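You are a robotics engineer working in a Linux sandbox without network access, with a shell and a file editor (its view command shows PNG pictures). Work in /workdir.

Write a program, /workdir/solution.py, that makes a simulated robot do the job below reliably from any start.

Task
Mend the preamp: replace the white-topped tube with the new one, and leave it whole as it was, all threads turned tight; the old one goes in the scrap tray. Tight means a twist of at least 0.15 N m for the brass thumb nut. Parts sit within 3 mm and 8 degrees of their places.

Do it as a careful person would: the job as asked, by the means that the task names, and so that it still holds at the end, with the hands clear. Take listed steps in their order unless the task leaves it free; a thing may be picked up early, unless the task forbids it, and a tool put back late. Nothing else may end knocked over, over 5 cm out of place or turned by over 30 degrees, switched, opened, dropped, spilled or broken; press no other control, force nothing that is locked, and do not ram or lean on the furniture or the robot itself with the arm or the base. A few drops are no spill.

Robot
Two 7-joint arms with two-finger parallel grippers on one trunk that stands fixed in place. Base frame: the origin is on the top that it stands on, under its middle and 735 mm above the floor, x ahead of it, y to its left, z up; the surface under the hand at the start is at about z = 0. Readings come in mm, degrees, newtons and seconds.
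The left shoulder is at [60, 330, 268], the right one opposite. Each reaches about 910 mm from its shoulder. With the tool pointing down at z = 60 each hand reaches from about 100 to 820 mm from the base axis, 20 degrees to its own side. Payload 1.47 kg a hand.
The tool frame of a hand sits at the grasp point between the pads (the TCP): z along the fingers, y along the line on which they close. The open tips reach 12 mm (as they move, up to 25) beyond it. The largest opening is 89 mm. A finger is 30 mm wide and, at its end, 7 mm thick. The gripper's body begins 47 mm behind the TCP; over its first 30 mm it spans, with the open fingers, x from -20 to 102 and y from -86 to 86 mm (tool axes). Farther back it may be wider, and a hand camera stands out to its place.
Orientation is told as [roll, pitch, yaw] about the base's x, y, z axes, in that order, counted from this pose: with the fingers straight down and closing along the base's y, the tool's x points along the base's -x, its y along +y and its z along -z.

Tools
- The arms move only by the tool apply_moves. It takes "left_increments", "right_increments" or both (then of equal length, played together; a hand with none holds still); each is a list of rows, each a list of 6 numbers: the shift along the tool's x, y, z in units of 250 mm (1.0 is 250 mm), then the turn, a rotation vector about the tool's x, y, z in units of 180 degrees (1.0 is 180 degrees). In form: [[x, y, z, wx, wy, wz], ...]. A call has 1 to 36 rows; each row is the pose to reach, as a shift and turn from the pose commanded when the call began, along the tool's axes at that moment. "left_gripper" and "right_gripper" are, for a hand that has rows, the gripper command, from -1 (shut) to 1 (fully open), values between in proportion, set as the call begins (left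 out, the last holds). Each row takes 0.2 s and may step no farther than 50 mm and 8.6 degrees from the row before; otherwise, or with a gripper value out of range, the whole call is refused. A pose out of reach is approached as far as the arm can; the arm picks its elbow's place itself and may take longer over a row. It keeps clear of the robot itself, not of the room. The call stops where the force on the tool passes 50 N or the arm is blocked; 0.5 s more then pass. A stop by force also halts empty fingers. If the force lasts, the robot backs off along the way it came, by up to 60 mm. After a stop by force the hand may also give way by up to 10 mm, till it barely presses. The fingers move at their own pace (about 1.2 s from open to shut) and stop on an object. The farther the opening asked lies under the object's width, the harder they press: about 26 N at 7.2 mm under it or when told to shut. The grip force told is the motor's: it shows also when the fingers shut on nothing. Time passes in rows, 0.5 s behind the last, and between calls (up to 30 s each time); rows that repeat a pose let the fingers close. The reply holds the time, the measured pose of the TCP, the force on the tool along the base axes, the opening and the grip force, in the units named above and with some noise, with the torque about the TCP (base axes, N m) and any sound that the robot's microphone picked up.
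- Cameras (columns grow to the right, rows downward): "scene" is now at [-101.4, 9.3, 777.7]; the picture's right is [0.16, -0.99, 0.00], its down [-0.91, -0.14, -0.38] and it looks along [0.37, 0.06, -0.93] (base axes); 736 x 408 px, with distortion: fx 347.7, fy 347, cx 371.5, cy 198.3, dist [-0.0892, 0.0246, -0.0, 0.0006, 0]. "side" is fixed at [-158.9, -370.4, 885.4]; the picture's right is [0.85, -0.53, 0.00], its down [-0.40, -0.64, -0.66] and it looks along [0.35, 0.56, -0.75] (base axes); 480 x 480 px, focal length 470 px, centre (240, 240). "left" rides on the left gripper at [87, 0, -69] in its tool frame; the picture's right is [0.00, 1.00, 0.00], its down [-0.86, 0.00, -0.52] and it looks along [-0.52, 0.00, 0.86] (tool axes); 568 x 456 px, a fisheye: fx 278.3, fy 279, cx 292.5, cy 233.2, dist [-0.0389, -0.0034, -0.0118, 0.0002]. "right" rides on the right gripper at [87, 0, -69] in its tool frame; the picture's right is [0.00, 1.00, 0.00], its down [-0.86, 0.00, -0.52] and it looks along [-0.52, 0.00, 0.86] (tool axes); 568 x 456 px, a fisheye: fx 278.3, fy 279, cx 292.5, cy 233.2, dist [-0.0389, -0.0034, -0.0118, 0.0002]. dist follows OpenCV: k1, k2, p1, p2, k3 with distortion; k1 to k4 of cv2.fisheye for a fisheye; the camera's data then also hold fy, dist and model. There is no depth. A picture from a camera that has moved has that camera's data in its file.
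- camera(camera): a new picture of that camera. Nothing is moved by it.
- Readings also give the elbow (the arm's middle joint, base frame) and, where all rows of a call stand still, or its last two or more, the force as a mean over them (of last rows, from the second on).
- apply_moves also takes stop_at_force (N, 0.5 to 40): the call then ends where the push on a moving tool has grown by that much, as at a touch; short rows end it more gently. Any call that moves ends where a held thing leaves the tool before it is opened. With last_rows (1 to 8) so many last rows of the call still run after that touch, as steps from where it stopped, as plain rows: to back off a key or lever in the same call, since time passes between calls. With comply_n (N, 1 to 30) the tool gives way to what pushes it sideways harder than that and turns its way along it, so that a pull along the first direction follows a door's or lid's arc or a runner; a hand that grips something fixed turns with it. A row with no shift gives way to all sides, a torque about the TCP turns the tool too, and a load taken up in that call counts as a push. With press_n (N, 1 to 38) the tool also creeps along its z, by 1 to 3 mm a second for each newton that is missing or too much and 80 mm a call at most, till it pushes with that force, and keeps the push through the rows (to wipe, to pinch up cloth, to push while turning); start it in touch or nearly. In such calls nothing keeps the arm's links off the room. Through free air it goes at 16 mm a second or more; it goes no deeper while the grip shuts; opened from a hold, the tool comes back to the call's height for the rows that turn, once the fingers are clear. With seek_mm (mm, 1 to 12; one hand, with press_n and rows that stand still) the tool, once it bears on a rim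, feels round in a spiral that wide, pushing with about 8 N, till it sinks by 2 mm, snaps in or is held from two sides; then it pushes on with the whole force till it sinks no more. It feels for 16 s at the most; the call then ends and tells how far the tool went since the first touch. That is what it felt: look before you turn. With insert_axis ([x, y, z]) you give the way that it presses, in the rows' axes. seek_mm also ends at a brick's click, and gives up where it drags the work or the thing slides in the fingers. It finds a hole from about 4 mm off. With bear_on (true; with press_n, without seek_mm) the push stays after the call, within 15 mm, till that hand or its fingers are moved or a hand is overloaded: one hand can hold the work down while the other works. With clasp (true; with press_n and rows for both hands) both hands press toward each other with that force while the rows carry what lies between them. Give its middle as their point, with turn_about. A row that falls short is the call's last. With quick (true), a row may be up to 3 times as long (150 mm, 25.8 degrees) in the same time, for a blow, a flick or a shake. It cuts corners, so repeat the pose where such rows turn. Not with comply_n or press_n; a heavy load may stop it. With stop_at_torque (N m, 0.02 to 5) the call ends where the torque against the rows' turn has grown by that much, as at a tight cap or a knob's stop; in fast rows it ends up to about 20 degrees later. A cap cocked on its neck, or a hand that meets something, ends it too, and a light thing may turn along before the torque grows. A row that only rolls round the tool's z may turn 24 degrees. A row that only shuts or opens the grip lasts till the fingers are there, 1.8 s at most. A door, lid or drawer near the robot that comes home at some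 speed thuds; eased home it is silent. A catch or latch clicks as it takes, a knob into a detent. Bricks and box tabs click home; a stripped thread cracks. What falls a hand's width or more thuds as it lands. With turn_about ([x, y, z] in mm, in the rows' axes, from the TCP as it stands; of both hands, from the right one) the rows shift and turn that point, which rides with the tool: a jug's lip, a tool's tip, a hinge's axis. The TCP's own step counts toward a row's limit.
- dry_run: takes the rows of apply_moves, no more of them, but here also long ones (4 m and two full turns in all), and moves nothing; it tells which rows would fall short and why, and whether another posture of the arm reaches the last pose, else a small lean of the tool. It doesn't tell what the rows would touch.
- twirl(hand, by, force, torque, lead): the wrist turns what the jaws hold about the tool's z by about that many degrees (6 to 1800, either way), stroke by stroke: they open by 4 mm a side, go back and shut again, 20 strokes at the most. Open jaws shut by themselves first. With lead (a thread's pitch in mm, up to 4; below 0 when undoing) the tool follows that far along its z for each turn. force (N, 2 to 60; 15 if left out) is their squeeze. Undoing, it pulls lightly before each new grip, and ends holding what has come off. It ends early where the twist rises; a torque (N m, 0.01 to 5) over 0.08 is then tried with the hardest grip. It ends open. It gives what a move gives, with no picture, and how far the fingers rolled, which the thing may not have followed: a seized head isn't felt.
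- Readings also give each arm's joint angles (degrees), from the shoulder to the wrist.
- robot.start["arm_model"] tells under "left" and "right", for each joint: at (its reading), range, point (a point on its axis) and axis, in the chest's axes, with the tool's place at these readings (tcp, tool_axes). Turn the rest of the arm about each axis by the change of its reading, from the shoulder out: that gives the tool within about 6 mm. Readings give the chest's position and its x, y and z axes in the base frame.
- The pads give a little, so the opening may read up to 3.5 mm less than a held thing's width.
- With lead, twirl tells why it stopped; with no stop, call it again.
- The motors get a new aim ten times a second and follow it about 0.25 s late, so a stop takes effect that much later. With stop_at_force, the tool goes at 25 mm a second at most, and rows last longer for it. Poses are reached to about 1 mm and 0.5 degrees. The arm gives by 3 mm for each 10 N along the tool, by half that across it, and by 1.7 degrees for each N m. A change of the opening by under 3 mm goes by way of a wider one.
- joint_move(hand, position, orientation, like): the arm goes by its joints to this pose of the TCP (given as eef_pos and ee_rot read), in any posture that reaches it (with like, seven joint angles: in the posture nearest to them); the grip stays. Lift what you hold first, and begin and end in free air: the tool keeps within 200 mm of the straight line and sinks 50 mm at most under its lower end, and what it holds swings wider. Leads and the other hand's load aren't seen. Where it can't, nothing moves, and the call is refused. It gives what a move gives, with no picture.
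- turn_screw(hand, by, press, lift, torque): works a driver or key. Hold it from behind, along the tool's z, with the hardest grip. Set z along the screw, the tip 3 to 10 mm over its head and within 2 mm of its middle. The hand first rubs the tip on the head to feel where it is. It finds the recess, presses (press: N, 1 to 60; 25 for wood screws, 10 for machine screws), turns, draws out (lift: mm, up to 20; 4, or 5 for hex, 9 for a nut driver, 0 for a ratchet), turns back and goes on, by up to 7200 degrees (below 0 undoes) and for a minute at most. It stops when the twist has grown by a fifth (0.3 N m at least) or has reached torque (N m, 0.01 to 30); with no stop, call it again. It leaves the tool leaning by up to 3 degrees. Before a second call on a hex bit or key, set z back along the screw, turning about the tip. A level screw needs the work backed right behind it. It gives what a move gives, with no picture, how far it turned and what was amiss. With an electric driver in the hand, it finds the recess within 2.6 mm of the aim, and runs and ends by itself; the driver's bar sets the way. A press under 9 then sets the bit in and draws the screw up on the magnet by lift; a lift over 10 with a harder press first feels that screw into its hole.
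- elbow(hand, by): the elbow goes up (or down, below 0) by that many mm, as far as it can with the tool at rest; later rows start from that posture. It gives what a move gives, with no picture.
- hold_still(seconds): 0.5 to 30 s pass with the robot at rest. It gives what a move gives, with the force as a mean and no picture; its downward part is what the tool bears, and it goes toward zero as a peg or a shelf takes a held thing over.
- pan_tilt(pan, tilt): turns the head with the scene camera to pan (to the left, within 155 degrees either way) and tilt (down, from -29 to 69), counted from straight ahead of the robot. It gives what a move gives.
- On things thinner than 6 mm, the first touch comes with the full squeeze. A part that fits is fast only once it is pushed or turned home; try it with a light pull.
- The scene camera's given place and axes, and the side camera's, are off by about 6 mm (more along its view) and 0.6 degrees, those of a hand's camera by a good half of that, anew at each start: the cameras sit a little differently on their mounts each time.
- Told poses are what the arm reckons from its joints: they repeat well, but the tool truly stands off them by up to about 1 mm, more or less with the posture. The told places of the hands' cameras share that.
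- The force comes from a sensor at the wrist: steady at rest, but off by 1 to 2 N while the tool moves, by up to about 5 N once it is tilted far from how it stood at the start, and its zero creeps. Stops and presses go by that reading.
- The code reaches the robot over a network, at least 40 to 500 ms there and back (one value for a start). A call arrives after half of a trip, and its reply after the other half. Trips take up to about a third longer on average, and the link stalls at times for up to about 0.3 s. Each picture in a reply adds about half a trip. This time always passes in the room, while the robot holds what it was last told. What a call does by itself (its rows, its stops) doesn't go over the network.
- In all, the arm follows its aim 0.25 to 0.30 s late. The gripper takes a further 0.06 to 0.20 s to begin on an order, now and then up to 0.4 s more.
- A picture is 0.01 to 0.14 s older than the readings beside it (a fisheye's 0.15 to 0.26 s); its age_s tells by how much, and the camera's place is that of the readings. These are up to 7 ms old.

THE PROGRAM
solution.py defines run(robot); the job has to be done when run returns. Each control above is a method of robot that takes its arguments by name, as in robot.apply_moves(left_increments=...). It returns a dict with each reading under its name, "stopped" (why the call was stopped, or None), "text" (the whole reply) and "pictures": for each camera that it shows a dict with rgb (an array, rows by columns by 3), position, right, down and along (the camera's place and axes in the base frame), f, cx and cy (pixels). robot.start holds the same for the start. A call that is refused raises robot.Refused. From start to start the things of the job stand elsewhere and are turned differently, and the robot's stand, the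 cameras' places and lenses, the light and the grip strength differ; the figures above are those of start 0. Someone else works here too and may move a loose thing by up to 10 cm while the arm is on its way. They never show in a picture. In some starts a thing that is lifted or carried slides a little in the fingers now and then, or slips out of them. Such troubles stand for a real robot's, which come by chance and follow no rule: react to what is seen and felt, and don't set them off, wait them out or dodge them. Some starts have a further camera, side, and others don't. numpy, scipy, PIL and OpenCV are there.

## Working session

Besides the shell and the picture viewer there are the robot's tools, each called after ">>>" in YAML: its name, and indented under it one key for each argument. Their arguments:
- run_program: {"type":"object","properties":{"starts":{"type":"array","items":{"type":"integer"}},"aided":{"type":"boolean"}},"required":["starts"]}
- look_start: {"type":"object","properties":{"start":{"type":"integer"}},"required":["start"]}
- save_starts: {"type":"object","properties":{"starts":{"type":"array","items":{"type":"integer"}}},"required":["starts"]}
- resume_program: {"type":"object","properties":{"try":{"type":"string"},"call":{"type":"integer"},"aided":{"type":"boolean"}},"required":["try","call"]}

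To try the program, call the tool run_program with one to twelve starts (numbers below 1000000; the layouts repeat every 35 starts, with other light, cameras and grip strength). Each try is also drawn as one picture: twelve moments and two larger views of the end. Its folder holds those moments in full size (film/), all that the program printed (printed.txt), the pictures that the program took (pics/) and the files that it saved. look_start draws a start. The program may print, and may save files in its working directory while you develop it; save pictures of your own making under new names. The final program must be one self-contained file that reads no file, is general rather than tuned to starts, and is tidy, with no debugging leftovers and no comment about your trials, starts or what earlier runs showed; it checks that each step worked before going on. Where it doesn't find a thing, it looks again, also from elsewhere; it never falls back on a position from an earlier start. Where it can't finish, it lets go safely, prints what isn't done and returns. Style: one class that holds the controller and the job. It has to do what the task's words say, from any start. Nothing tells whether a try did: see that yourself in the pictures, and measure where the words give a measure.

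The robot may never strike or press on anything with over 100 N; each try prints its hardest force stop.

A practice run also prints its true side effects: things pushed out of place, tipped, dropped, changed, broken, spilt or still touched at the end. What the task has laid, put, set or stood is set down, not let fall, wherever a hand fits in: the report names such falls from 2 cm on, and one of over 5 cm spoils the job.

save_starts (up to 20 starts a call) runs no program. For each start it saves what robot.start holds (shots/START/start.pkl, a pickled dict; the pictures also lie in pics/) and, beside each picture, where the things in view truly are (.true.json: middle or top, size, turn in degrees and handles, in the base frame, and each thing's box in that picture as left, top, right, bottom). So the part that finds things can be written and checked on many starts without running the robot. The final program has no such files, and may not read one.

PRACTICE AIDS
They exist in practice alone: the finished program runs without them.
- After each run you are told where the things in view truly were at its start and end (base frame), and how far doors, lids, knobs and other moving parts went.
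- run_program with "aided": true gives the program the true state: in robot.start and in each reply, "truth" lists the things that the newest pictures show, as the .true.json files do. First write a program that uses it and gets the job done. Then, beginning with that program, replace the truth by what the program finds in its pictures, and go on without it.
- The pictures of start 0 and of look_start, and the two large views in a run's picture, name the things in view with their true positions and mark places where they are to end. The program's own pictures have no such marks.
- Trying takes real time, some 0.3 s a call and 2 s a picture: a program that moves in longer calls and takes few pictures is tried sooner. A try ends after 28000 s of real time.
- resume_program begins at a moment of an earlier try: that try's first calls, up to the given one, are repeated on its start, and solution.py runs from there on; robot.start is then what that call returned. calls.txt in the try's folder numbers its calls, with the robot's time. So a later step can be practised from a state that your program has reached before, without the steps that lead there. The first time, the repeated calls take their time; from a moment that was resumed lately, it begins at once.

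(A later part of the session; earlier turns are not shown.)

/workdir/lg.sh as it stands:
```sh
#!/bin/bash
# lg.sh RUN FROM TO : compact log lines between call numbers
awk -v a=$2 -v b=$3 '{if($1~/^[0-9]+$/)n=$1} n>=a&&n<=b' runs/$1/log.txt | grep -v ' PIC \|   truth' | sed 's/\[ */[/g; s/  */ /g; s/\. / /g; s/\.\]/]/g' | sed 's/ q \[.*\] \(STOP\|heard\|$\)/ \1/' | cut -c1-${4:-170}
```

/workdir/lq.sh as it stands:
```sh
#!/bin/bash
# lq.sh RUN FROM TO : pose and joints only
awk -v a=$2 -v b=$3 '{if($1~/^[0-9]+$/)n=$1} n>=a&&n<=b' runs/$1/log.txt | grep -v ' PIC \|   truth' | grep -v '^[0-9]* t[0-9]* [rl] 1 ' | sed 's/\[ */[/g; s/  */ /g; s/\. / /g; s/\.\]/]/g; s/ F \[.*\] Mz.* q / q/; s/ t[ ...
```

```bash
cd /workdir; for s in 0 1 3 13 23; do echo == $s; grep '^##\|^!!' runs/036_start$s/log.txt | grep -v 'let go\|draw back' | cut -c1-90; done
```

```text
== 0
## find the preamp and the tray after call 0 01:06:10 preamp None
## stand the new tube ready after call 41 01:08:45 preamp [194.7 148.8  -0. ]
## take off the left nut after call 90 01:11:32 preamp [194.7 148.8  -0. ]
!! the left nut slipped out
## take off the left nut after call 164 01:15:27 preamp [194.7 148.8  -0. ]
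## take off the right nut after call 179 01:16:04 preamp [194.7 148.8  -0. ]
## take off the cage after call 255 01:20:02 preamp [194.7 148.8  -0. ]
## lay the nuts ready after call 283 01:21:07 preamp [194.7 148.    0.4]
## put the old tube in the tray after call 283 01:21:07 preamp [194.7 148.    0.4]
## fit the new tube after call 332 01:23:03 preamp [194.5 147.9   0.3]
## put the cage back after call 384 01:25:16 preamp [194.5 148.    0.3]
## tighten the right nut after call 433 01:27:30 preamp [194.3 147.8   0.4]
!! the right nut slipped out
## tighten the right nut after call 461 01:28:34 preamp [194.3 147.8   0.4]
## tighten the left nut after call 570 01:33:07 preamp [194.3 147.8   0.4]
!! the fingers found no room round the left nut
## tighten the left nut after call 590 01:33:45 preamp [194.3 147.8   0.4]
!! the fingers found no room round the left nut
## tighten the left nut after call 611 01:34:22 preamp [194.3 147.8   0.4]
!! the fingers found no room round the left nut
## tighten the left nut after call 629 01:34:48 preamp [194.3 147.8   0.4]
!! the fingers found no room round the left nut
== 1
## find the preamp and the tray after call 0 01:06:09 preamp None
## stand the new tube ready after call 42 01:08:24 preamp [195.  149.9  -0. ]
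## take off the left nut after call 99 01:10:56 preamp [195.  149.9  -0. ]
## take off the right nut after call 169 01:14:04 preamp [195.  149.9  -0. ]
## take off the cage after call 243 01:17:14 preamp [195.  149.9  -0. ]
## lay the nuts ready after call 271 01:18:12 preamp [195.1 150.1  -0. ]
## put the old tube in the tray after call 271 01:18:12 preamp [195.1 150.1  -0. ]
## fit the new tube after call 321 01:19:49 preamp [195.3 150.2   0. ]
## put the cage back after call 372 01:21:36 preamp [195.2 150.2   0.1]
!! the cage isn't where it was
## put the cage back after call 390 01:22:06 preamp [195.2 150.2   0.1]
!! the cage isn't where it was
## put the cage back after call 408 01:22:32 preamp [195.2 150.2   0.1]
!! the cage isn't where it was
## put the cage back after call 426 01:22:59 preamp [195.2 150.2   0.1]
!! the cage isn't where it was
== 3
## find the preamp and the tray after call 0 01:07:12 preamp None
## stand the new tube ready after call 41 01:09:24 preamp [244.8 200.6  -0.2]
## take off the left nut after call 98 01:11:43 preamp [244.8 200.6  -0.2]
## take off the right nut after call 166 01:14:48 preamp [244.8 200.6  -0.2]
## take off the cage after call 239 01:17:48 preamp [244.8 200.6  -0.2]
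## lay the nuts ready after call 262 01:18:33 preamp [245.3 201.7  -0.1]
## put the old tube in the tray after call 262 01:18:33 preamp [245.3 201.7  -0.1]
## fit the new tube after call 312 01:20:05 preamp [245.4 201.7  -0.2]
## put the cage back after call 387 01:22:51 preamp [245.6 201.8  -0.2]
!! the cage doesn't go over the tubes and its studs
## set the cage down after call 421 01:24:09 preamp [245.6 201.8  -0.2]
## put the cage back after call 432 01:24:31 preamp [245.6 201.8  -0.2]
## tighten the right nut after call 476 01:26:04 preamp [244.9 201.6  -0.2]
## tighten the left nut after call 584 01:30:41 preamp [244.9 201.6  -0.2]
## try both nuts again after call 694 01:34:11 preamp [244.9 201.6  -0.2]
## move the hands clear after call 724 01:35:05 preamp [244.9 201.6  -0.2]
== 13
## find the preamp and the tray after call 0 01:06:36 preamp None
## stand the new tube ready after call 42 01:09:10 preamp [245.3 199.1   0.1]
## take off the left nut after call 99 01:11:23 preamp [245.3 199.1   0.1]
## take off the right nut after call 168 01:14:24 preamp [245.3 199.1   0.1]
## take off the cage after call 242 01:17:21 preamp [245.3 199.1   0.1]
## lay the nuts ready after call 265 01:18:05 preamp [245.5 197.7   0.1]
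## put the old tube in the tray after call 265 01:18:05 preamp [245.5 197.7   0.1]
## fit the new tube after call 314 01:19:35 preamp [245.7 197.4   0.3]
## put the cage back after call 394 01:21:54 preamp [245.7 197.4   0.3]
## tighten the right nut after call 438 01:23:22 preamp [245.4 197.1   0.7]
!! the right nut slipped out
## tighten the right nut after call 468 01:24:11 preamp [245.4 197.1   0.7]
!! the fingers missed the right nut
## tighten the right nut after call 495 01:25:01 preamp [245.4 197.1   0.7]
## tighten the left nut after call 622 01:30:00 preamp [245.4 197.1   0.7]
!! the left nut slipped out
## tighten the left nut after call 652 01:30:43 preamp [245.4 197.1   0.7]
## try both nuts again after call 761 01:34:23 preamp [245.4 197.1   0.7]
## move the hands clear after call 791 01:35:15 preamp [245.4 197.1   0.7]
== 23
## find the preamp and the tray after call 0 01:06:10 preamp None
## stand the new tube ready after call 41 01:08:19 preamp [195.  150.5  -0.1]
## take off the left nut after call 84 01:10:14 preamp [195.  150.5  -0.1]
## take off the right nut after call 154 01:13:37 preamp [195.  150.5  -0.1]
## take off the cage after call 228 01:17:03 preamp [195.  150.5  -0.1]
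## lay the nuts ready after call 256 01:18:07 preamp [195.2 150.9   0.3]
## put the old tube in the tray after call 256 01:18:07 preamp [195.2 150.9   0.3]
## fit the new tube after call 301 01:19:43 preamp [195.1 150.9  -0.1]
## put the cage back after call 353 01:21:51 preamp [195.1 151.1   0. ]
## tighten the right nut after call 402 01:23:40 preamp [195.5 150.8   0.3]
!! the right nut slipped out
## tighten the right nut after call 432 01:24:43 preamp [195.5 150.8   0.3]
## tighten the left nut after call 540 01:30:10 preamp [195.5 150.8   0.3]
## try both nuts again after call 653 01:33:48 preamp [195.5 150.8   0.3]
## move the hands clear after call 683 01:34:49 preamp [195.5 150.8   0.3]
```

```bash
cd /workdir; ./lg.sh 036_start1 365 410 170; ./lq.sh 036_start24 42 80 170
```

```text
366 t668 r 14 [215.9 150 222.6] [-0 -0 180] F [-0.1 -0.4 -0.2] Mz -0.03 w 88.7 
367 t669 r 1 [215.8 150.1 222.6] [-0 -0 180] F [0.2 -0.3 -0.3] Mz -0.03 w 88.7 
370 t673 r 15 [194.9 129.8 223.1] [-0 -0 90] F [0.2 0.1 -0.4] Mz -0.03 w 88.7 
371 t674 r 1 [195 129.8 223.1] [-0 -0 90] F [0.2 0 -0.4] Mz -0.03 w 88.7 
 = fit_place [195.18, 150.25, 0.11] 0.73
 = fit_tube [195.05, 124.15, 77.0] 0.28
 = mark_bearing -179.76
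## put the cage back after call 372 01:21:36 preamp [195.2 150.2 0.1]
374 t679 r 16 [194.7 -48.6 198.5] [0 0 -180] F [0.3 -0.1 -0.4] Mz -0.03 w 88.7 
375 t680 r 1 [194.8 -48.6 198.4] [0 -0 -180] F [0.2 -0.5 -0.7] Mz -0.03 w 88.7 
378 t685 r 18 [165.3 -31.3 198.3] [0 -0 -60] F [0.1 -0.3 -0.3] Mz -0.03 w 88.7 
379 t686 r 1 [165.2 -31.2 198.4] [0 -0 -60] F [0.1 -0.2 -0.2] Mz -0.03 w 88.7 
 = spot_cage {centre=[174.28, -49.5, 93.0] place=[174.28, -49.5, -0.26] score=0.94}
382 t689 r 1 {'gripper': 0.75} [165.2 -31.2 198.3] [0 -0 -60] F [0 0 -0.1] Mz -0.02 w 77.9 
383 t691 r 9 [174.1 -49.7 162.6] [-0 -0 -90] F [0.2 -0.3 -0.2] Mz -0.02 w 77.9 
384 t692 r 1 [174.2 -49.9 161.7] [-0 -0 -90] F [-0.1 -0.7 0 ] Mz -0.01 w 77.9 
!! the cage isn't where it was
## let go after call 385 01:22:00 preamp [195.2 150.2 0.1]
386 t694 r 5 [174.2 -49.5 232.2] [-0 -0 -90] F [0 -0.1 -0.2] Mz -0.03 w 77.9 
## draw back after call 386 01:22:01 preamp [195.2 150.2 0.1]
388 t696 r 1 {'gripper': 1.0} [174.3 -49.6 232 ] [-0 -0 -90] F [0.1 -0.1 -0.2] Mz -0.02 w 88.7 
389 t698 r 8 [360.7 -30.6 365.7] [-0 0 -135] F [0.2 0.1 0 ] Mz -0.03 w 88.7 
390 t699 r J [360.2 -29.6 366.2] [-0 0 -135] F [0.5 0.1 0 ] Mz -0.02 w 88.7 
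## put the cage back after call 390 01:22:06 preamp [195.2 150.2 0.1]
392 t702 r 11 [194.7 -50.4 197.7] [0 0 -180] F [0.5 -0.2 -0.2] Mz -0.02 w 88.7 
393 t703 r 1 [194.9 -50.4 197.8] [0 0 -180] F [0.5 -0.3 -0.3] Mz -0.02 w 88.7 
396 t708 r 18 [164.9 -32.8 197.7] [0 -0 -60] F [0.2 -0.3 0.2] Mz -0.02 w 88.7 
397 t709 r 1 [164.9 -32.7 198 ] [0 -0 -60] F [0.5 -0.3 -0.1] Mz -0.03 w 88.7 
 = spot_cage {centre=[173.95, -49.5, 93.0] place=[173.95, -49.5, -0.22] score=0.97}
400 t712 r 1 {'gripper': 0.75} [164.9 -32.7 198 ] [0 -0 -60] F [0.3 -0.3 -0.2] Mz -0.03 w 77.9 
401 t714 r 9 [174.5 -49.9 161.5] [0 -0 -90] F [0.1 -0.2 0.1] Mz -0.02 w 77.9 
402 t715 r 1 [174.4 -49.9 161.5] [0 -0 -90] F [-0.1 -0.3 0 ] Mz -0.02 w 77.9 
!! the cage isn't where it was
## let go after call 403 01:22:26 preamp [195.2 150.2 0.1]
404 t717 r 5 [173.5 -50.2 231.7] [0 -0 -90] F [0.4 -0.3 0 ] Mz -0.02 w 77.9 
## draw back after call 404 01:22:28 preamp [195.2 150.2 0.1]
406 t718 r 1 {'gripper': 1.0} [173.5 -50.2 231.6] [0 -0 -90] F [0.4 -0.3 0.2] Mz -0.02 w 88.7 
407 t720 r 8 [360.2 -29.9 366.7] [0 0 -135] F [0.5 -0.1 0 ] Mz -0.03 w 88.7 
408 t721 r J [360 -29.9 366.4] [0 0 -135] F [0.3 -0.1 0 ] Mz -0.02 w 88.7 
## put the cage back after call 408 01:22:32 preamp [195.2 150.2 0.1]
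410 t724 r 11 [193.5 -50.2 198.3] [0 0 -180] F [0.1 -0.3 0 ] Mz -0.02 w 88.7 
42 r J {'by': 200} [224 200 223] [-0 0 -0] q[39 21 40 96 -15 69 -97] 
44 r 22 [339 49 327] [0 -0 -93] q[26 -2 27 102 1 79 -34] 
45 r 11 [361 -30 366] [-0 -0 -135] q[20 -11 22 105 4 85 -4] 
46 r J [360 -29 366] [0 0 -135] q[45 -10 0 105 0 85 0] 
47 r J [358 -438 378] [-0 0 160] q[-20 -30 0 120 0 90 0] 
48 l J [386 481 422] [0 0 -155] q[-24 -20 0 105 0 95 0] 
50 l 12 [155 546 129] [0 -0 -90] q[-54 -44 -14 169 -12 54 33] 
54 l 15 [244 405 113] [-0 0 180] q[-14 -54 -11 177 -11 57 -14] 
 = spot_tube {centre=[1556, 4047, 149] axis=[-09, 05, -03] tilt=91 score=07}
57 dry left hand would fall short: row 27, 28 (row 27: the arm would meet the robot's body; short by 68 mm and 0 degrees; no clear posture reaches the last pose from here
58 dry left hand would fall short: row 28 (row 28: the arm would meet the robot's body; short by 57 mm and 0 degrees; no clear posture reaches the last pose from here; it
59 dry left hand would fall short: row 27, 28 (row 27: the arm would meet the robot's body; short by 102 mm and 0 degrees; no clear posture reaches the last pose from her
60 dry left hand would fall short: row 29 (row 29: the arm would meet the robot's body; short by 58 mm and 0 degrees; no clear posture reaches the last pose from here; it
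61 dry left hand would fall short: row 4, 5 (row 4: the arm would meet the robot's body; short by 6 mm and 2 degrees; no clear posture reaches the last pose from here)
62 dry left hand would fall short: row 3, 4 (row 3: the arm would meet the robot's body; short by 6 mm and 2 degrees; no clear posture reaches the last pose from here)
63 dry left hand would fall short: row 3, 4 (row 3: the arm would meet the robot's body; short by 4 mm and 2 degrees; no clear posture reaches the last pose from here)
64 dry left hand would fall short: row 3, 4 (row 3: the arm would meet the robot's body; short by 4 mm and 2 degrees; no clear posture reaches the last pose from here)
66 l 12 [385 482 421] [-0 -0 -155] q[-15 -20 -8 105 -3 95 3] 
67 l J [385 481 421] [-0 -0 -155] q[-24 -20 0 105 0 95 0] 
68 l J [-509 451 161] [0 0 -12] q[-165 25 -4 95 2 60 -1] 
69 r J [360 -30 366] [-0 -0 -135] q[45 -10 0 105 0 85 0] 
70 dry right hand would fall short: row 17 (row 17: the arm would meet the robot's body; short by 63 mm and 0 degrees; no clear posture reaches the last pose from here)
71 dry right hand would fall short: row 17 (row 17: the arm would meet the robot's body; short by 63 mm and 0 degrees; no clear posture reaches the last pose from here)
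72 dry right hand would fall short: row 15, 16, 17 (row 15: the arm would meet the other arm; short by 5 mm and 1 degrees; no clear posture reaches the last pose from her
73 dry right hand would fall short: row 16, 17 (row 16: the arm would meet the other arm; short by 18 mm and 3 degrees; no clear posture reaches the last pose from here)
74 dry right hand would fall short: row 15, 16, 17 (row 15: the arm would meet the other arm; short by 20 mm and 4 degrees; no clear posture reaches the last pose from he
75 dry right hand would fall short: row 15, 16, 17 (row 15: the arm would meet the other arm; short by 20 mm and 4 degrees; no clear posture reaches the last pose from he
76 dry right hand would fall short: row 16, 17 (row 16: the arm would meet the other arm; short by 12 mm and 2 degrees; no clear posture reaches the last pose from here)
77 dry right hand would fall short: row 16, 17 (row 16: the arm would meet the robot's body; short by 11 mm and 2 degrees; no clear posture reaches the last pose from her
78 dry right hand would fall short: row 16, 17 (row 16: the arm would meet the robot's body; short by 11 mm and 2 degrees; no clear posture reaches the last pose from her
79 dry right hand would fall short: row 17, 18 (row 17: the arm would meet the robot's body; short by 27 mm and 5 degrees; no clear posture reaches the last pose from her
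80 dry right hand would fall short: row 17, 18 (row 17: the arm would meet the robot's body; short by 27 mm and 5 degrees; no clear posture reaches the last pose from her
!! the fingers found no room round the new tube
## let go after call 80 01:09:49 preamp [245 199 0]
```

```bash
cd /workdir && wc -l src/*.py && cat src/a_head.py src/a_robot.py
```

```text
  223 src/a_head.py
  163 src/a_robot.py
  431 src/b_see.py
  829 src/c_job.py
   68 src/debug.py
 1714 total
"""Mends the preamp: swaps its white-topped tube for the new one and closes it up again.

Lengths are in mm and angles in degrees. A "place" is (x, y, turn) on the table. The preamp's own
axes start in the middle of its cage: u points to its back and v to its left.
"""
import re
from collections import defaultdict
from functools import lru_cache, partial
from heapq import heappop, heappush
from itertools import islice, tee
from types import SimpleNamespace as Record

import cv2
import numpy as np
from scipy.optimize import least_squares
from scipy.spatial.transform import Rotation

UP = np.array([0.0, 0.0, 1.0])
HANDS = ("right", "left")

# Heights over the table.
MAT, TRAY_FLOOR, TRAY_RIM, CHASSIS, PARTS_TOP, CAGE_TOP, STUD_TOP = 9, 4, 28, 39, 76, 123, 135
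# The preamp's parts, in its own axes.
BOARD = (-60, 120), (-240, 240)
BODY = (-45, 105), (-105, 105)
TRANSFORMER = (56, 98), (19, 80)
CAPACITORS = (77, -69, 0), (77, -30, 0)
KNOBS = (-58, -45), (-82, 82)
RING_STANDS = (-15, 180, 0), (75, 180, 0)
CAGE = (-28, 28), (-83, 83)
TRAY = (-57, 57), (-42, 42)
STUD_V, SOCKET_V = 68, 26
NUTS = {"right nut": -STUD_V, "left nut": STUD_V}
CAGE_HEIGHT, THREAD_TURNS, PITCH = 84, 6, 1.0
NUT_HEIGHT, NUT_RADIUS, BOSS = 13, 12.2, 4  # The boss is the narrow underside of a nut.
# A tube, along its axis: pins, brown base, glass, and a dome round DOME.
PINS, BASE, DOME, TUBE_LENGTH, BASE_RADIUS, GLASS_RADIUS = 11, 29.5, 60.3, 74, 14.6, 13.7
FLAT_TILT = 91.7  # from the vertical, of a tube that lies on level ground
# Where parts wait on the free end of the mat, in the board's axes.
WAITING = {"cage": (-15, -204), "new tube": (92, -215), "old tube": (92, -215),
           "left nut": (40, -158), "right nut": (94, -158)}
# A tube or a nut that is laid at this spot, with its top this way, is easy to stand up.
LYING_SPOT, TUBE_WAY, NUT_WAY = (40, -190), 235, 205
# How a nut gets back upright, by the quarter turns that it is off: the hand's lean as it takes the
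# nut and its roll from there, after which the nut falls the rest of a quarter turn.
NUT_ROLLS = (), ((30, -65), (-30, 65), (15, -50), (-15, 50), (45, -65), (0, 50)), ((45, -80), (-30, 80))
# How far the TCP is over the underside of what the hand holds from above.
NUT_HOLD, TUBE_HOLD, CAGE_HOLD = 27.5, 65, 83
# What the opening reads with a thing between the fingers.
WIDTHS = {"nut": (20.5, 27.5), "tube": (23, 33), "cage": (52, 60)}
# The hand's turns against the preamp as a tube goes in (clear of the posts, with the red mark in
# view), and their costs.
FITTING_TURNS = (-52, 0), (45, 3)
# How far back from a point and how high over it the hand is held to look at it, best first.
CLOSE_UP = (90, 100), (40, 120), (140, 115), (90, 160), (0, 160), (-50, 190)
FROM_ABOVE = (20, 85), (0, 120), (-40, 130), (60, 130)
TIGHT = 0.28  # N m, with a margin over what is asked
# Joint angles of an arm that is out of the way, and of one that is about to work.
PARKED = {"right": (-20, -30, 0, 120, 0, 90, 0), "left": (-168, 25, 0, 95, 0, 60, 0)}
READY = {"right": (45, -10, 0, 105, 0, 85, 0), "left": (-25, -20, 0, 105, 0, 95, 0)}
HAND_CAMERA = np.array([87.0, 0.0, -69.0])
ROW_UNITS = np.array([250, 250, 250, 180, 180, 180])
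WIDE_OPEN, HOVER = 89, 70


# ---------------------------------------------------------------------------------- geometry

def unit(v):
    return v / (np.linalg.norm(v, axis=-1, keepdims=True) + 1e-9)


def heading(angle):
    a = np.radians(angle)
    return np.stack([np.cos(a), np.sin(a), np.zeros_like(a)], -1)


def bearing(v):
    return np.degrees(np.arctan2(v[1], v[0]))


def leaning(azimuth, tilt):
    """The direction that leans from the vertical by tilt toward azimuth."""
    t = np.radians(tilt)[..., None]
    return heading(azimuth) * np.sin(t) + UP * np.cos(t)


def wrapped(angle):
    return (angle + 180) % 360 - 180


def turned(axis, angle):
    return Rotation.from_rotvec(np.asarray(axis) * angle, degrees=True).as_matrix()


def turn_between(a, b):
    """The rotation vector from orientation a to b, in the axes of a."""
    return Rotation.from_matrix(a.T @ b).as_rotvec(degrees=True)


def aligning(a, b):
    """The least rotation that takes direction a to b."""
    return turned(unit(np.cross(a, b)), np.degrees(np.arccos(np.clip(a @ b, -1, 1))))


def downward(yaw):
    """The tool's axes with the fingers straight down."""
    return turned(UP, yaw) @ np.diag([-1.0, 1.0, -1.0])


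def grid(*axes):
    return np.stack(np.meshgrid(*axes, indexing="ij"), -1).astype(float)


def placed(place, points):
    """Points given in a thing's own axes, for one place of it or for many."""
    place, points = np.asarray(place, float)[..., None, :], np.asarray(points, float)
    c, s = np.cos(np.radians(place[..., 2])), np.sin(np.radians(place[..., 2]))
    u, v, z = points[..., 0], points[..., 1], points[..., 2]
    return np.stack([place[..., 0] + c * u - s * v, place[..., 1] + s * u + c * v, z + 0 * c], -1)


def rim(shape, z, spacing=10):
    """Points round a rectangle, and their outward normals."""
    points, normals = [], []
    for k in (0, 1):
        low, high = shape[1 - k]
        for t in np.linspace(low + 5, high - 5, int((high - low) / spacing) + 1):
            for side, sign in zip(shape[k], (-1, 1)):
                points.append((side, t, z) if k == 0 else (t, side, z))
                normals.append((sign, 0, 0) if k == 0 else (0, sign, 0))
    return np.array(points, float), np.array(normals, float)


def block(place, u, v, z, corner=0):
    """An upright box with rounded corners."""
    middle = placed(place, [[np.mean(u), np.mean(v), np.mean(z)]])[0]
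    return Record(middle=middle, axes=turned(UP, place[2]), corner=corner, top=z[1],
                  half=np.ptp([u, v, z], axis=1) / 2)


def post(point, radius, z):
    return block((point[0], point[1], 0), (-radius, radius), (-radius, radius), z, radius)


def outside(a, b):
    """The signed distance from a shape, given the distances along two of its axes."""
    return np.hypot(np.maximum(a, 0), np.maximum(b, 0)) + np.minimum(np.maximum(a, b), 0)


def beside(solid, points):
    """The signed distance of points from a solid, as seen from above."""
    d = np.abs((points - solid.middle) @ solid.axes) - solid.half + solid.corner
    return outside(d[..., 0], d[..., 1]) - solid.corner


def distance(solid, points):
    return outside(beside(solid, points), np.abs(points[..., 2] - solid.middle[2]) - solid.half[2])


def hidden(solids, eye, points):
    """Which points the solids hide from the eye."""
    covered, span = np.zeros(points.shape[:-1], bool), np.vstack([eye, points.reshape(-1, 3)]).T.copy()
    low, high = span.min(1), span.max(1)
    for solid in solids:
        if (np.abs(solid.middle - (low + high) / 2) > (high - low) / 2 + np.abs(solid.axes) @ solid.half).any():
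            continue
        start, way = (eye - solid.middle) @ solid.axes, (points - eye) @ solid.axes + 1e-9
        half = solid.half - np.array([0.2, 0.2, 0]) * solid.corner
        a, b = (-half - start) / way, (half - start) / way
        covered |= np.minimum(a, b).max(-1).clip(0) < np.maximum(a, b).min(-1).clip(None, 1)
    return covered


def shell(x, y, z, far_y=None, spacing=7):
    """Points on a box whose width may change from y at z[0] to far_y at z[1]."""
    far_y = far_y or y
    counts = [int(abs(b - a) / spacing) + 2 for a, b in (x, far_y, z)]
    s = grid(*[np.linspace(0, 1, n) for n in counts]).reshape(-1, 3)
    a, b, c = s[((s == 0) | (s == 1)).any(1)].T
    across = (1 - c) * (y[0] + b * (y[1] - y[0])) + c * (far_y[0] + b * (far_y[1] - far_y[0]))
    return np.c_[x[0] + a * (x[1] - x[0]), across, z[0] + c * (z[1] - z[0])]


def circle(axis, step):
    """Directions all round an axis, or round each of many."""
    a = unit(np.cross(axis, [0.6, 0.8, 0.01]))
    return heading(np.arange(0.0, 360, step))[:, :2] @ np.stack([a, np.cross(axis, a)], -2)


def nut_shape(centre, axis):
    return np.vstack([centre + axis * t * NUT_HEIGHT + NUT_RADIUS * circle(axis, 45) for t in (-0.5, 0.5)])


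def tube_shape(centre, axis):
    profile = ((0, 9), (PINS, 15), (BASE, 15), (45, 14), (DOME, 14), (TUBE_LENGTH, 3))
    return np.vstack([centre + axis * (t - TUBE_LENGTH / 2) + r * circle(axis, 45) for t, r in profile])


def tube_solid(tube):
    level = np.hypot(*tube.axis[:2])
    length, height = 15 + 22 * level, 15 + 22 * abs(tube.axis[2])
    return block((*tube.centre[:2], bearing(tube.axis)), (-length, length), (-15, 15),
                 (tube.centre[2] - height, tube.centre[2] + height), 15)


def climb(score, start, span, rounds=5, steps=2):
    """Finds the best of a score over ever finer grids; the score takes many tries at once."""
    best, span = np.array(start, float), np.array(span, float)
    moves = grid(*[np.linspace(-1, 1, 2 * steps + 1) if s else [0] for s in span])
    for _ in range(rounds):
        tries = best + moves.reshape(-1, len(span)) * span
        values = np.concatenate([score(tries[i:i + 4000]) for i in range(0, len(tries), 4000)])
        best, span = tries[np.argmax(values)], span / 2
    return best, values.max()


def peaks(values, count):
    """Flat indices of the highest local peaks of a map."""
    values = values.astype(np.float32)
    top = (values >= cv2.dilate(values, np.ones((7, 7), np.uint8))) & (values > 0)
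    return sorted(np.flatnonzero(top), key=lambda i: -values.flat[i])[:count]


# ---------------------------------------------------------------------------------- hand and arm

def pose(position, tool, opening=WIDE_OPEN, cost=0.0):
    """A pose of the hand; where there is a choice, those of low cost come first."""
    return Record(position=np.array(position, float), tool=tool, opening=opening, cost=cost)


def shifted(goal, step):
    return pose(goal.position + step, goal.tool, goal.opening, goal.cost)


def raised(goal, height):
    return shifted(goal, UP * height)


def between(a, b, share):
    return pose(a.position + (b.position - a.position) * share,
                a.tool @ turned(turn_between(a.tool, b.tool), share))


def tip_reach(opening):
    return float(np.interp(opening, [12, 25, 35, 50, 70, 89], [25, 24.8, 24.2, 22.3, 18.4, 11.8]))


def hand_shape(opening):
    """The hand's convex parts in the tool's axes: (fingers, the rest, what its camera can't see)."""
    tip, pad = tip_reach(opening), opening / 2
    finger = [shell((-15, 15), (pad, pad + 7), (tip, tip - 12)),
              shell((-15, 15), (pad, pad + 13), (tip - 12, tip - 42))]
    knuckle = [shell((-18, 18), (pad, pad + 14), (tip - 42, tip - 72), (pad - 5, pad + 43), 10),
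               shell((-18, 18), (pad - 5, pad + 48), (tip - 72, tip - 90), spacing=12)]
    body = [shell((-22, 38), (-52, 52), (-47, -160), spacing=14)]
    behind = [shell((68, 112), (-15, 15), (-66, -106), spacing=12),
              shell((38, 68), (-15, 15), (-85, -130), spacing=15),
              shell((-58, -22), (-30, 30), (-88, -127), spacing=14)]
    return (finger + [part * [1, -1, 1] for part in finger],
            knuckle + [part * [1, -1, 1] for part in knuckle] + body, behind)


@lru_cache(None)
def hand_points(opening):
    """Points on the hand, and the room that each of them needs."""
    fingers, body, behind = hand_shape(opening)
    fingers, rest = np.vstack(fingers), np.vstack(body + behind)
    return np.vstack([fingers, rest]), np.repeat([2, 7], [len(fingers), len(rest)])


def hand_room(goal, solids, load=None):
    """How much more room than they need the hand and its load have at a pose."""
    points, needs = hand_points(round(goal.opening))
    over_table = (goal.position[2] + points @ goal.tool[2] - needs)[needs > 2].min()
    if load is not None:
        points, needs = np.vstack([points, load]), np.r_[needs, np.full(len(load), 6)]
    points = goal.position + points @ goal.tool.T
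    near = [solid for solid in solids if beside(solid, goal.position) < 220]
    return min([over_table] + [(distance(solid, points) - needs).min() for solid in near])


def arm_at(model, angles):
    """The arm's joints and its tool's pose at these joint angles."""
    angles = np.array(angles, float)
    turn, shift, joints, axes = np.eye(3), model.chest, [], []
    steps = turned(model.axis, (angles - model.at)[:, None])
    for point, axis, step in zip(model.point, model.axis, steps):
        joints.append(turn @ point + shift)
        axes.append(turn @ axis)
        turn = turn @ step
        shift = joints[-1] - turn @ point
    arm = pose(turn @ model.tcp + shift, turn @ model.tool_axes.T)
    arm.angles, arm.joints, arm.axes = angles, np.array(joints), np.array(axes)
    return arm


def posture(model, goal):
    """The arm as near to a pose as it gets with its elbow up; "fits" tells if it gets there."""
    upright = np.array([0, 0, 0.02, 0, 0, 0])

    def misses(angles):
        arm = arm_at(model, np.r_[angles, 0])
        return np.r_[arm.position - goal.position, 200 * (arm.tool - goal.tool)[:, 2], upright @ angles]

    def slopes(angles):
        arm = arm_at(model, np.r_[angles, 0])
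        motion = np.c_[np.cross(arm.axes, arm.position - arm.joints),
                       200 * np.cross(arm.axes, arm.tool[:, 2])]
        return np.vstack([np.radians(motion[:6]).T, upright])

    low, high = np.array([[-130, -85, -42, 25, -110, 15], [130, 90, 42, 180, 110, 165]])
    swing = bearing(goal.position - 200 * goal.tool[:, 2] - model.point[0]) * model.axis[0, 2]
    start = np.clip([swing, -10, 0, 110, 0, 80], low + 1, high - 1)
    best = least_squares(misses, start, slopes, (low, high), ftol=1e-3, max_nfev=40)
    arm = arm_at(model, np.r_[best.x, 0])
    roll = turn_between(arm.tool, goal.tool)[2] * np.sign(arm.axes[6] @ arm.tool[:, 2])
    arm = arm_at(model, np.r_[best.x, roll])
    arm.fits = np.linalg.norm(best.fun[:6]) < 1.5 and abs(roll) < 165
    return arm


def arm_room(arm, solids):
    """How much room the forearm and the wrist have."""
    bends = [arm.joints[3], arm.joints[5], arm.position - 247 * arm.tool[:, 2],
             arm.position - 170 * arm.tool[:, 2]]
    spine = np.vstack([np.linspace(a, b, 5)[1:] for a, b in zip(bends, bends[1:])])
    others = [solid for solid in solids if beside(solid, arm.joints[0]) > 0]  # all but its own stand
    return min([spine[:, 2].min() - MAT] + [distance(solid, spine).min() for solid in others]) - 55


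def tube_grasps(tube):
    """Ways to take a tube between the fingers, with the hand leaning along them."""
    if tube.tilt == 0:
        choices = [(yaw, 53, 45, 0) for yaw in range(0, 360, 15)]
    else:
        choices = [(bearing(tube.axis) + flip + skew, along, opening, cost + (48 - along) / 7)
                   for flip in (0, 180) for along in (48, 36, 20)
                   for skew, opening, cost in ((0, 54, 0), (0, 42, 2), (0, 36, 5), (12, 46, 5), (-12, 46, 5))]
    grasps = []
    for yaw, along, opening, cost in choices:
        for lean in range(-60, 61, 15):
            tool = downward(yaw) @ turned((0, 1, 0), lean)
            fingers = tool[:, 2]
            position = tube.centre + tube.axis * (along - TUBE_LENGTH / 2) - 12 * fingers
            grasp = pose(position, tool, opening, cost + (lean / 15) ** 2 / 2 + abs(lean) / 10)
            if tube.tilt <= 65:
                grasps.append(grasp)
                continue
            # The fingers' corners reach only so deep under the middle of a lying tube.
            corner = 12.8 * abs(fingers[2]) + 15 * abs(tool[2, 0])
            for depth, extra in ((10.5, 0), (4, 6), (-1.5, 20))[:3 if abs(lean) <= 15 else 2]:
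                grasps.append(pose(position + UP * (corner - depth), tool, opening, grasp.cost + extra))
    return grasps


def carried(name, points, grasp, righting=np.eye(3), lying=False):
    """A thing in the hand: its outline in the tool's axes, and the tool's axes to put it down with."""
    return Record(name=name, points=(points - grasp.position) @ grasp.tool, resting=righting @ grasp.tool,
                  lying=lying)


def nut_grasps(nut, lean, roll, aside):
    """Ways to put the fingers round a nut's rim, at a lean from which a roll turns it toward upright."""
    way = bearing(nut.axis)
    yaws = range(0, 360, 15) if nut.tilt % 180 == 0 else [way + 180 * (roll > 0)] if roll else [way, way + 180]
    offset = lean / 4.5 + aside, 0, NUT_HEIGHT / 2 - NUT_HOLD - 3.3 * (lean != 0)
    tools = [downward(yaw) @ turned((0, 1, 0), lean) for yaw in yaws]
    return [pose(nut.centre + tool @ offset, tool, opening, 40 - opening) for tool in tools for opening in (40, 32)]


def nut_load(name, nut, grasp, roll):
    """A nut in a grasp; unless it is upright after the roll, it is to lie where it can be rolled on."""
    righting, lying = turned(grasp.tool[:, 1], roll), nut.tilt - abs(roll) > 55
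    if lying:
        righting = turned(UP, NUT_WAY - bearing(righting @ nut.axis)) @ righting
    return carried(name, nut_shape(nut.centre, nut.axis), grasp, righting, lying)


def tube_load(name, tube, grasp, lying=False):
    """A tube as it comes to be in a grasp, whose pads turn it square to them."""
    across = grasp.tool[:, 1]
    axis = unit(tube.axis - across * (tube.axis @ across))
    way = bearing(axis)
    righting = (turned(UP, TUBE_WAY - way) @ aligning(axis, leaning(way, FLAT_TILT)) if lying else
                aligning(axis, UP))
    return carried(name, tube_shape(tube.centre, axis), grasp, righting, lying)
```

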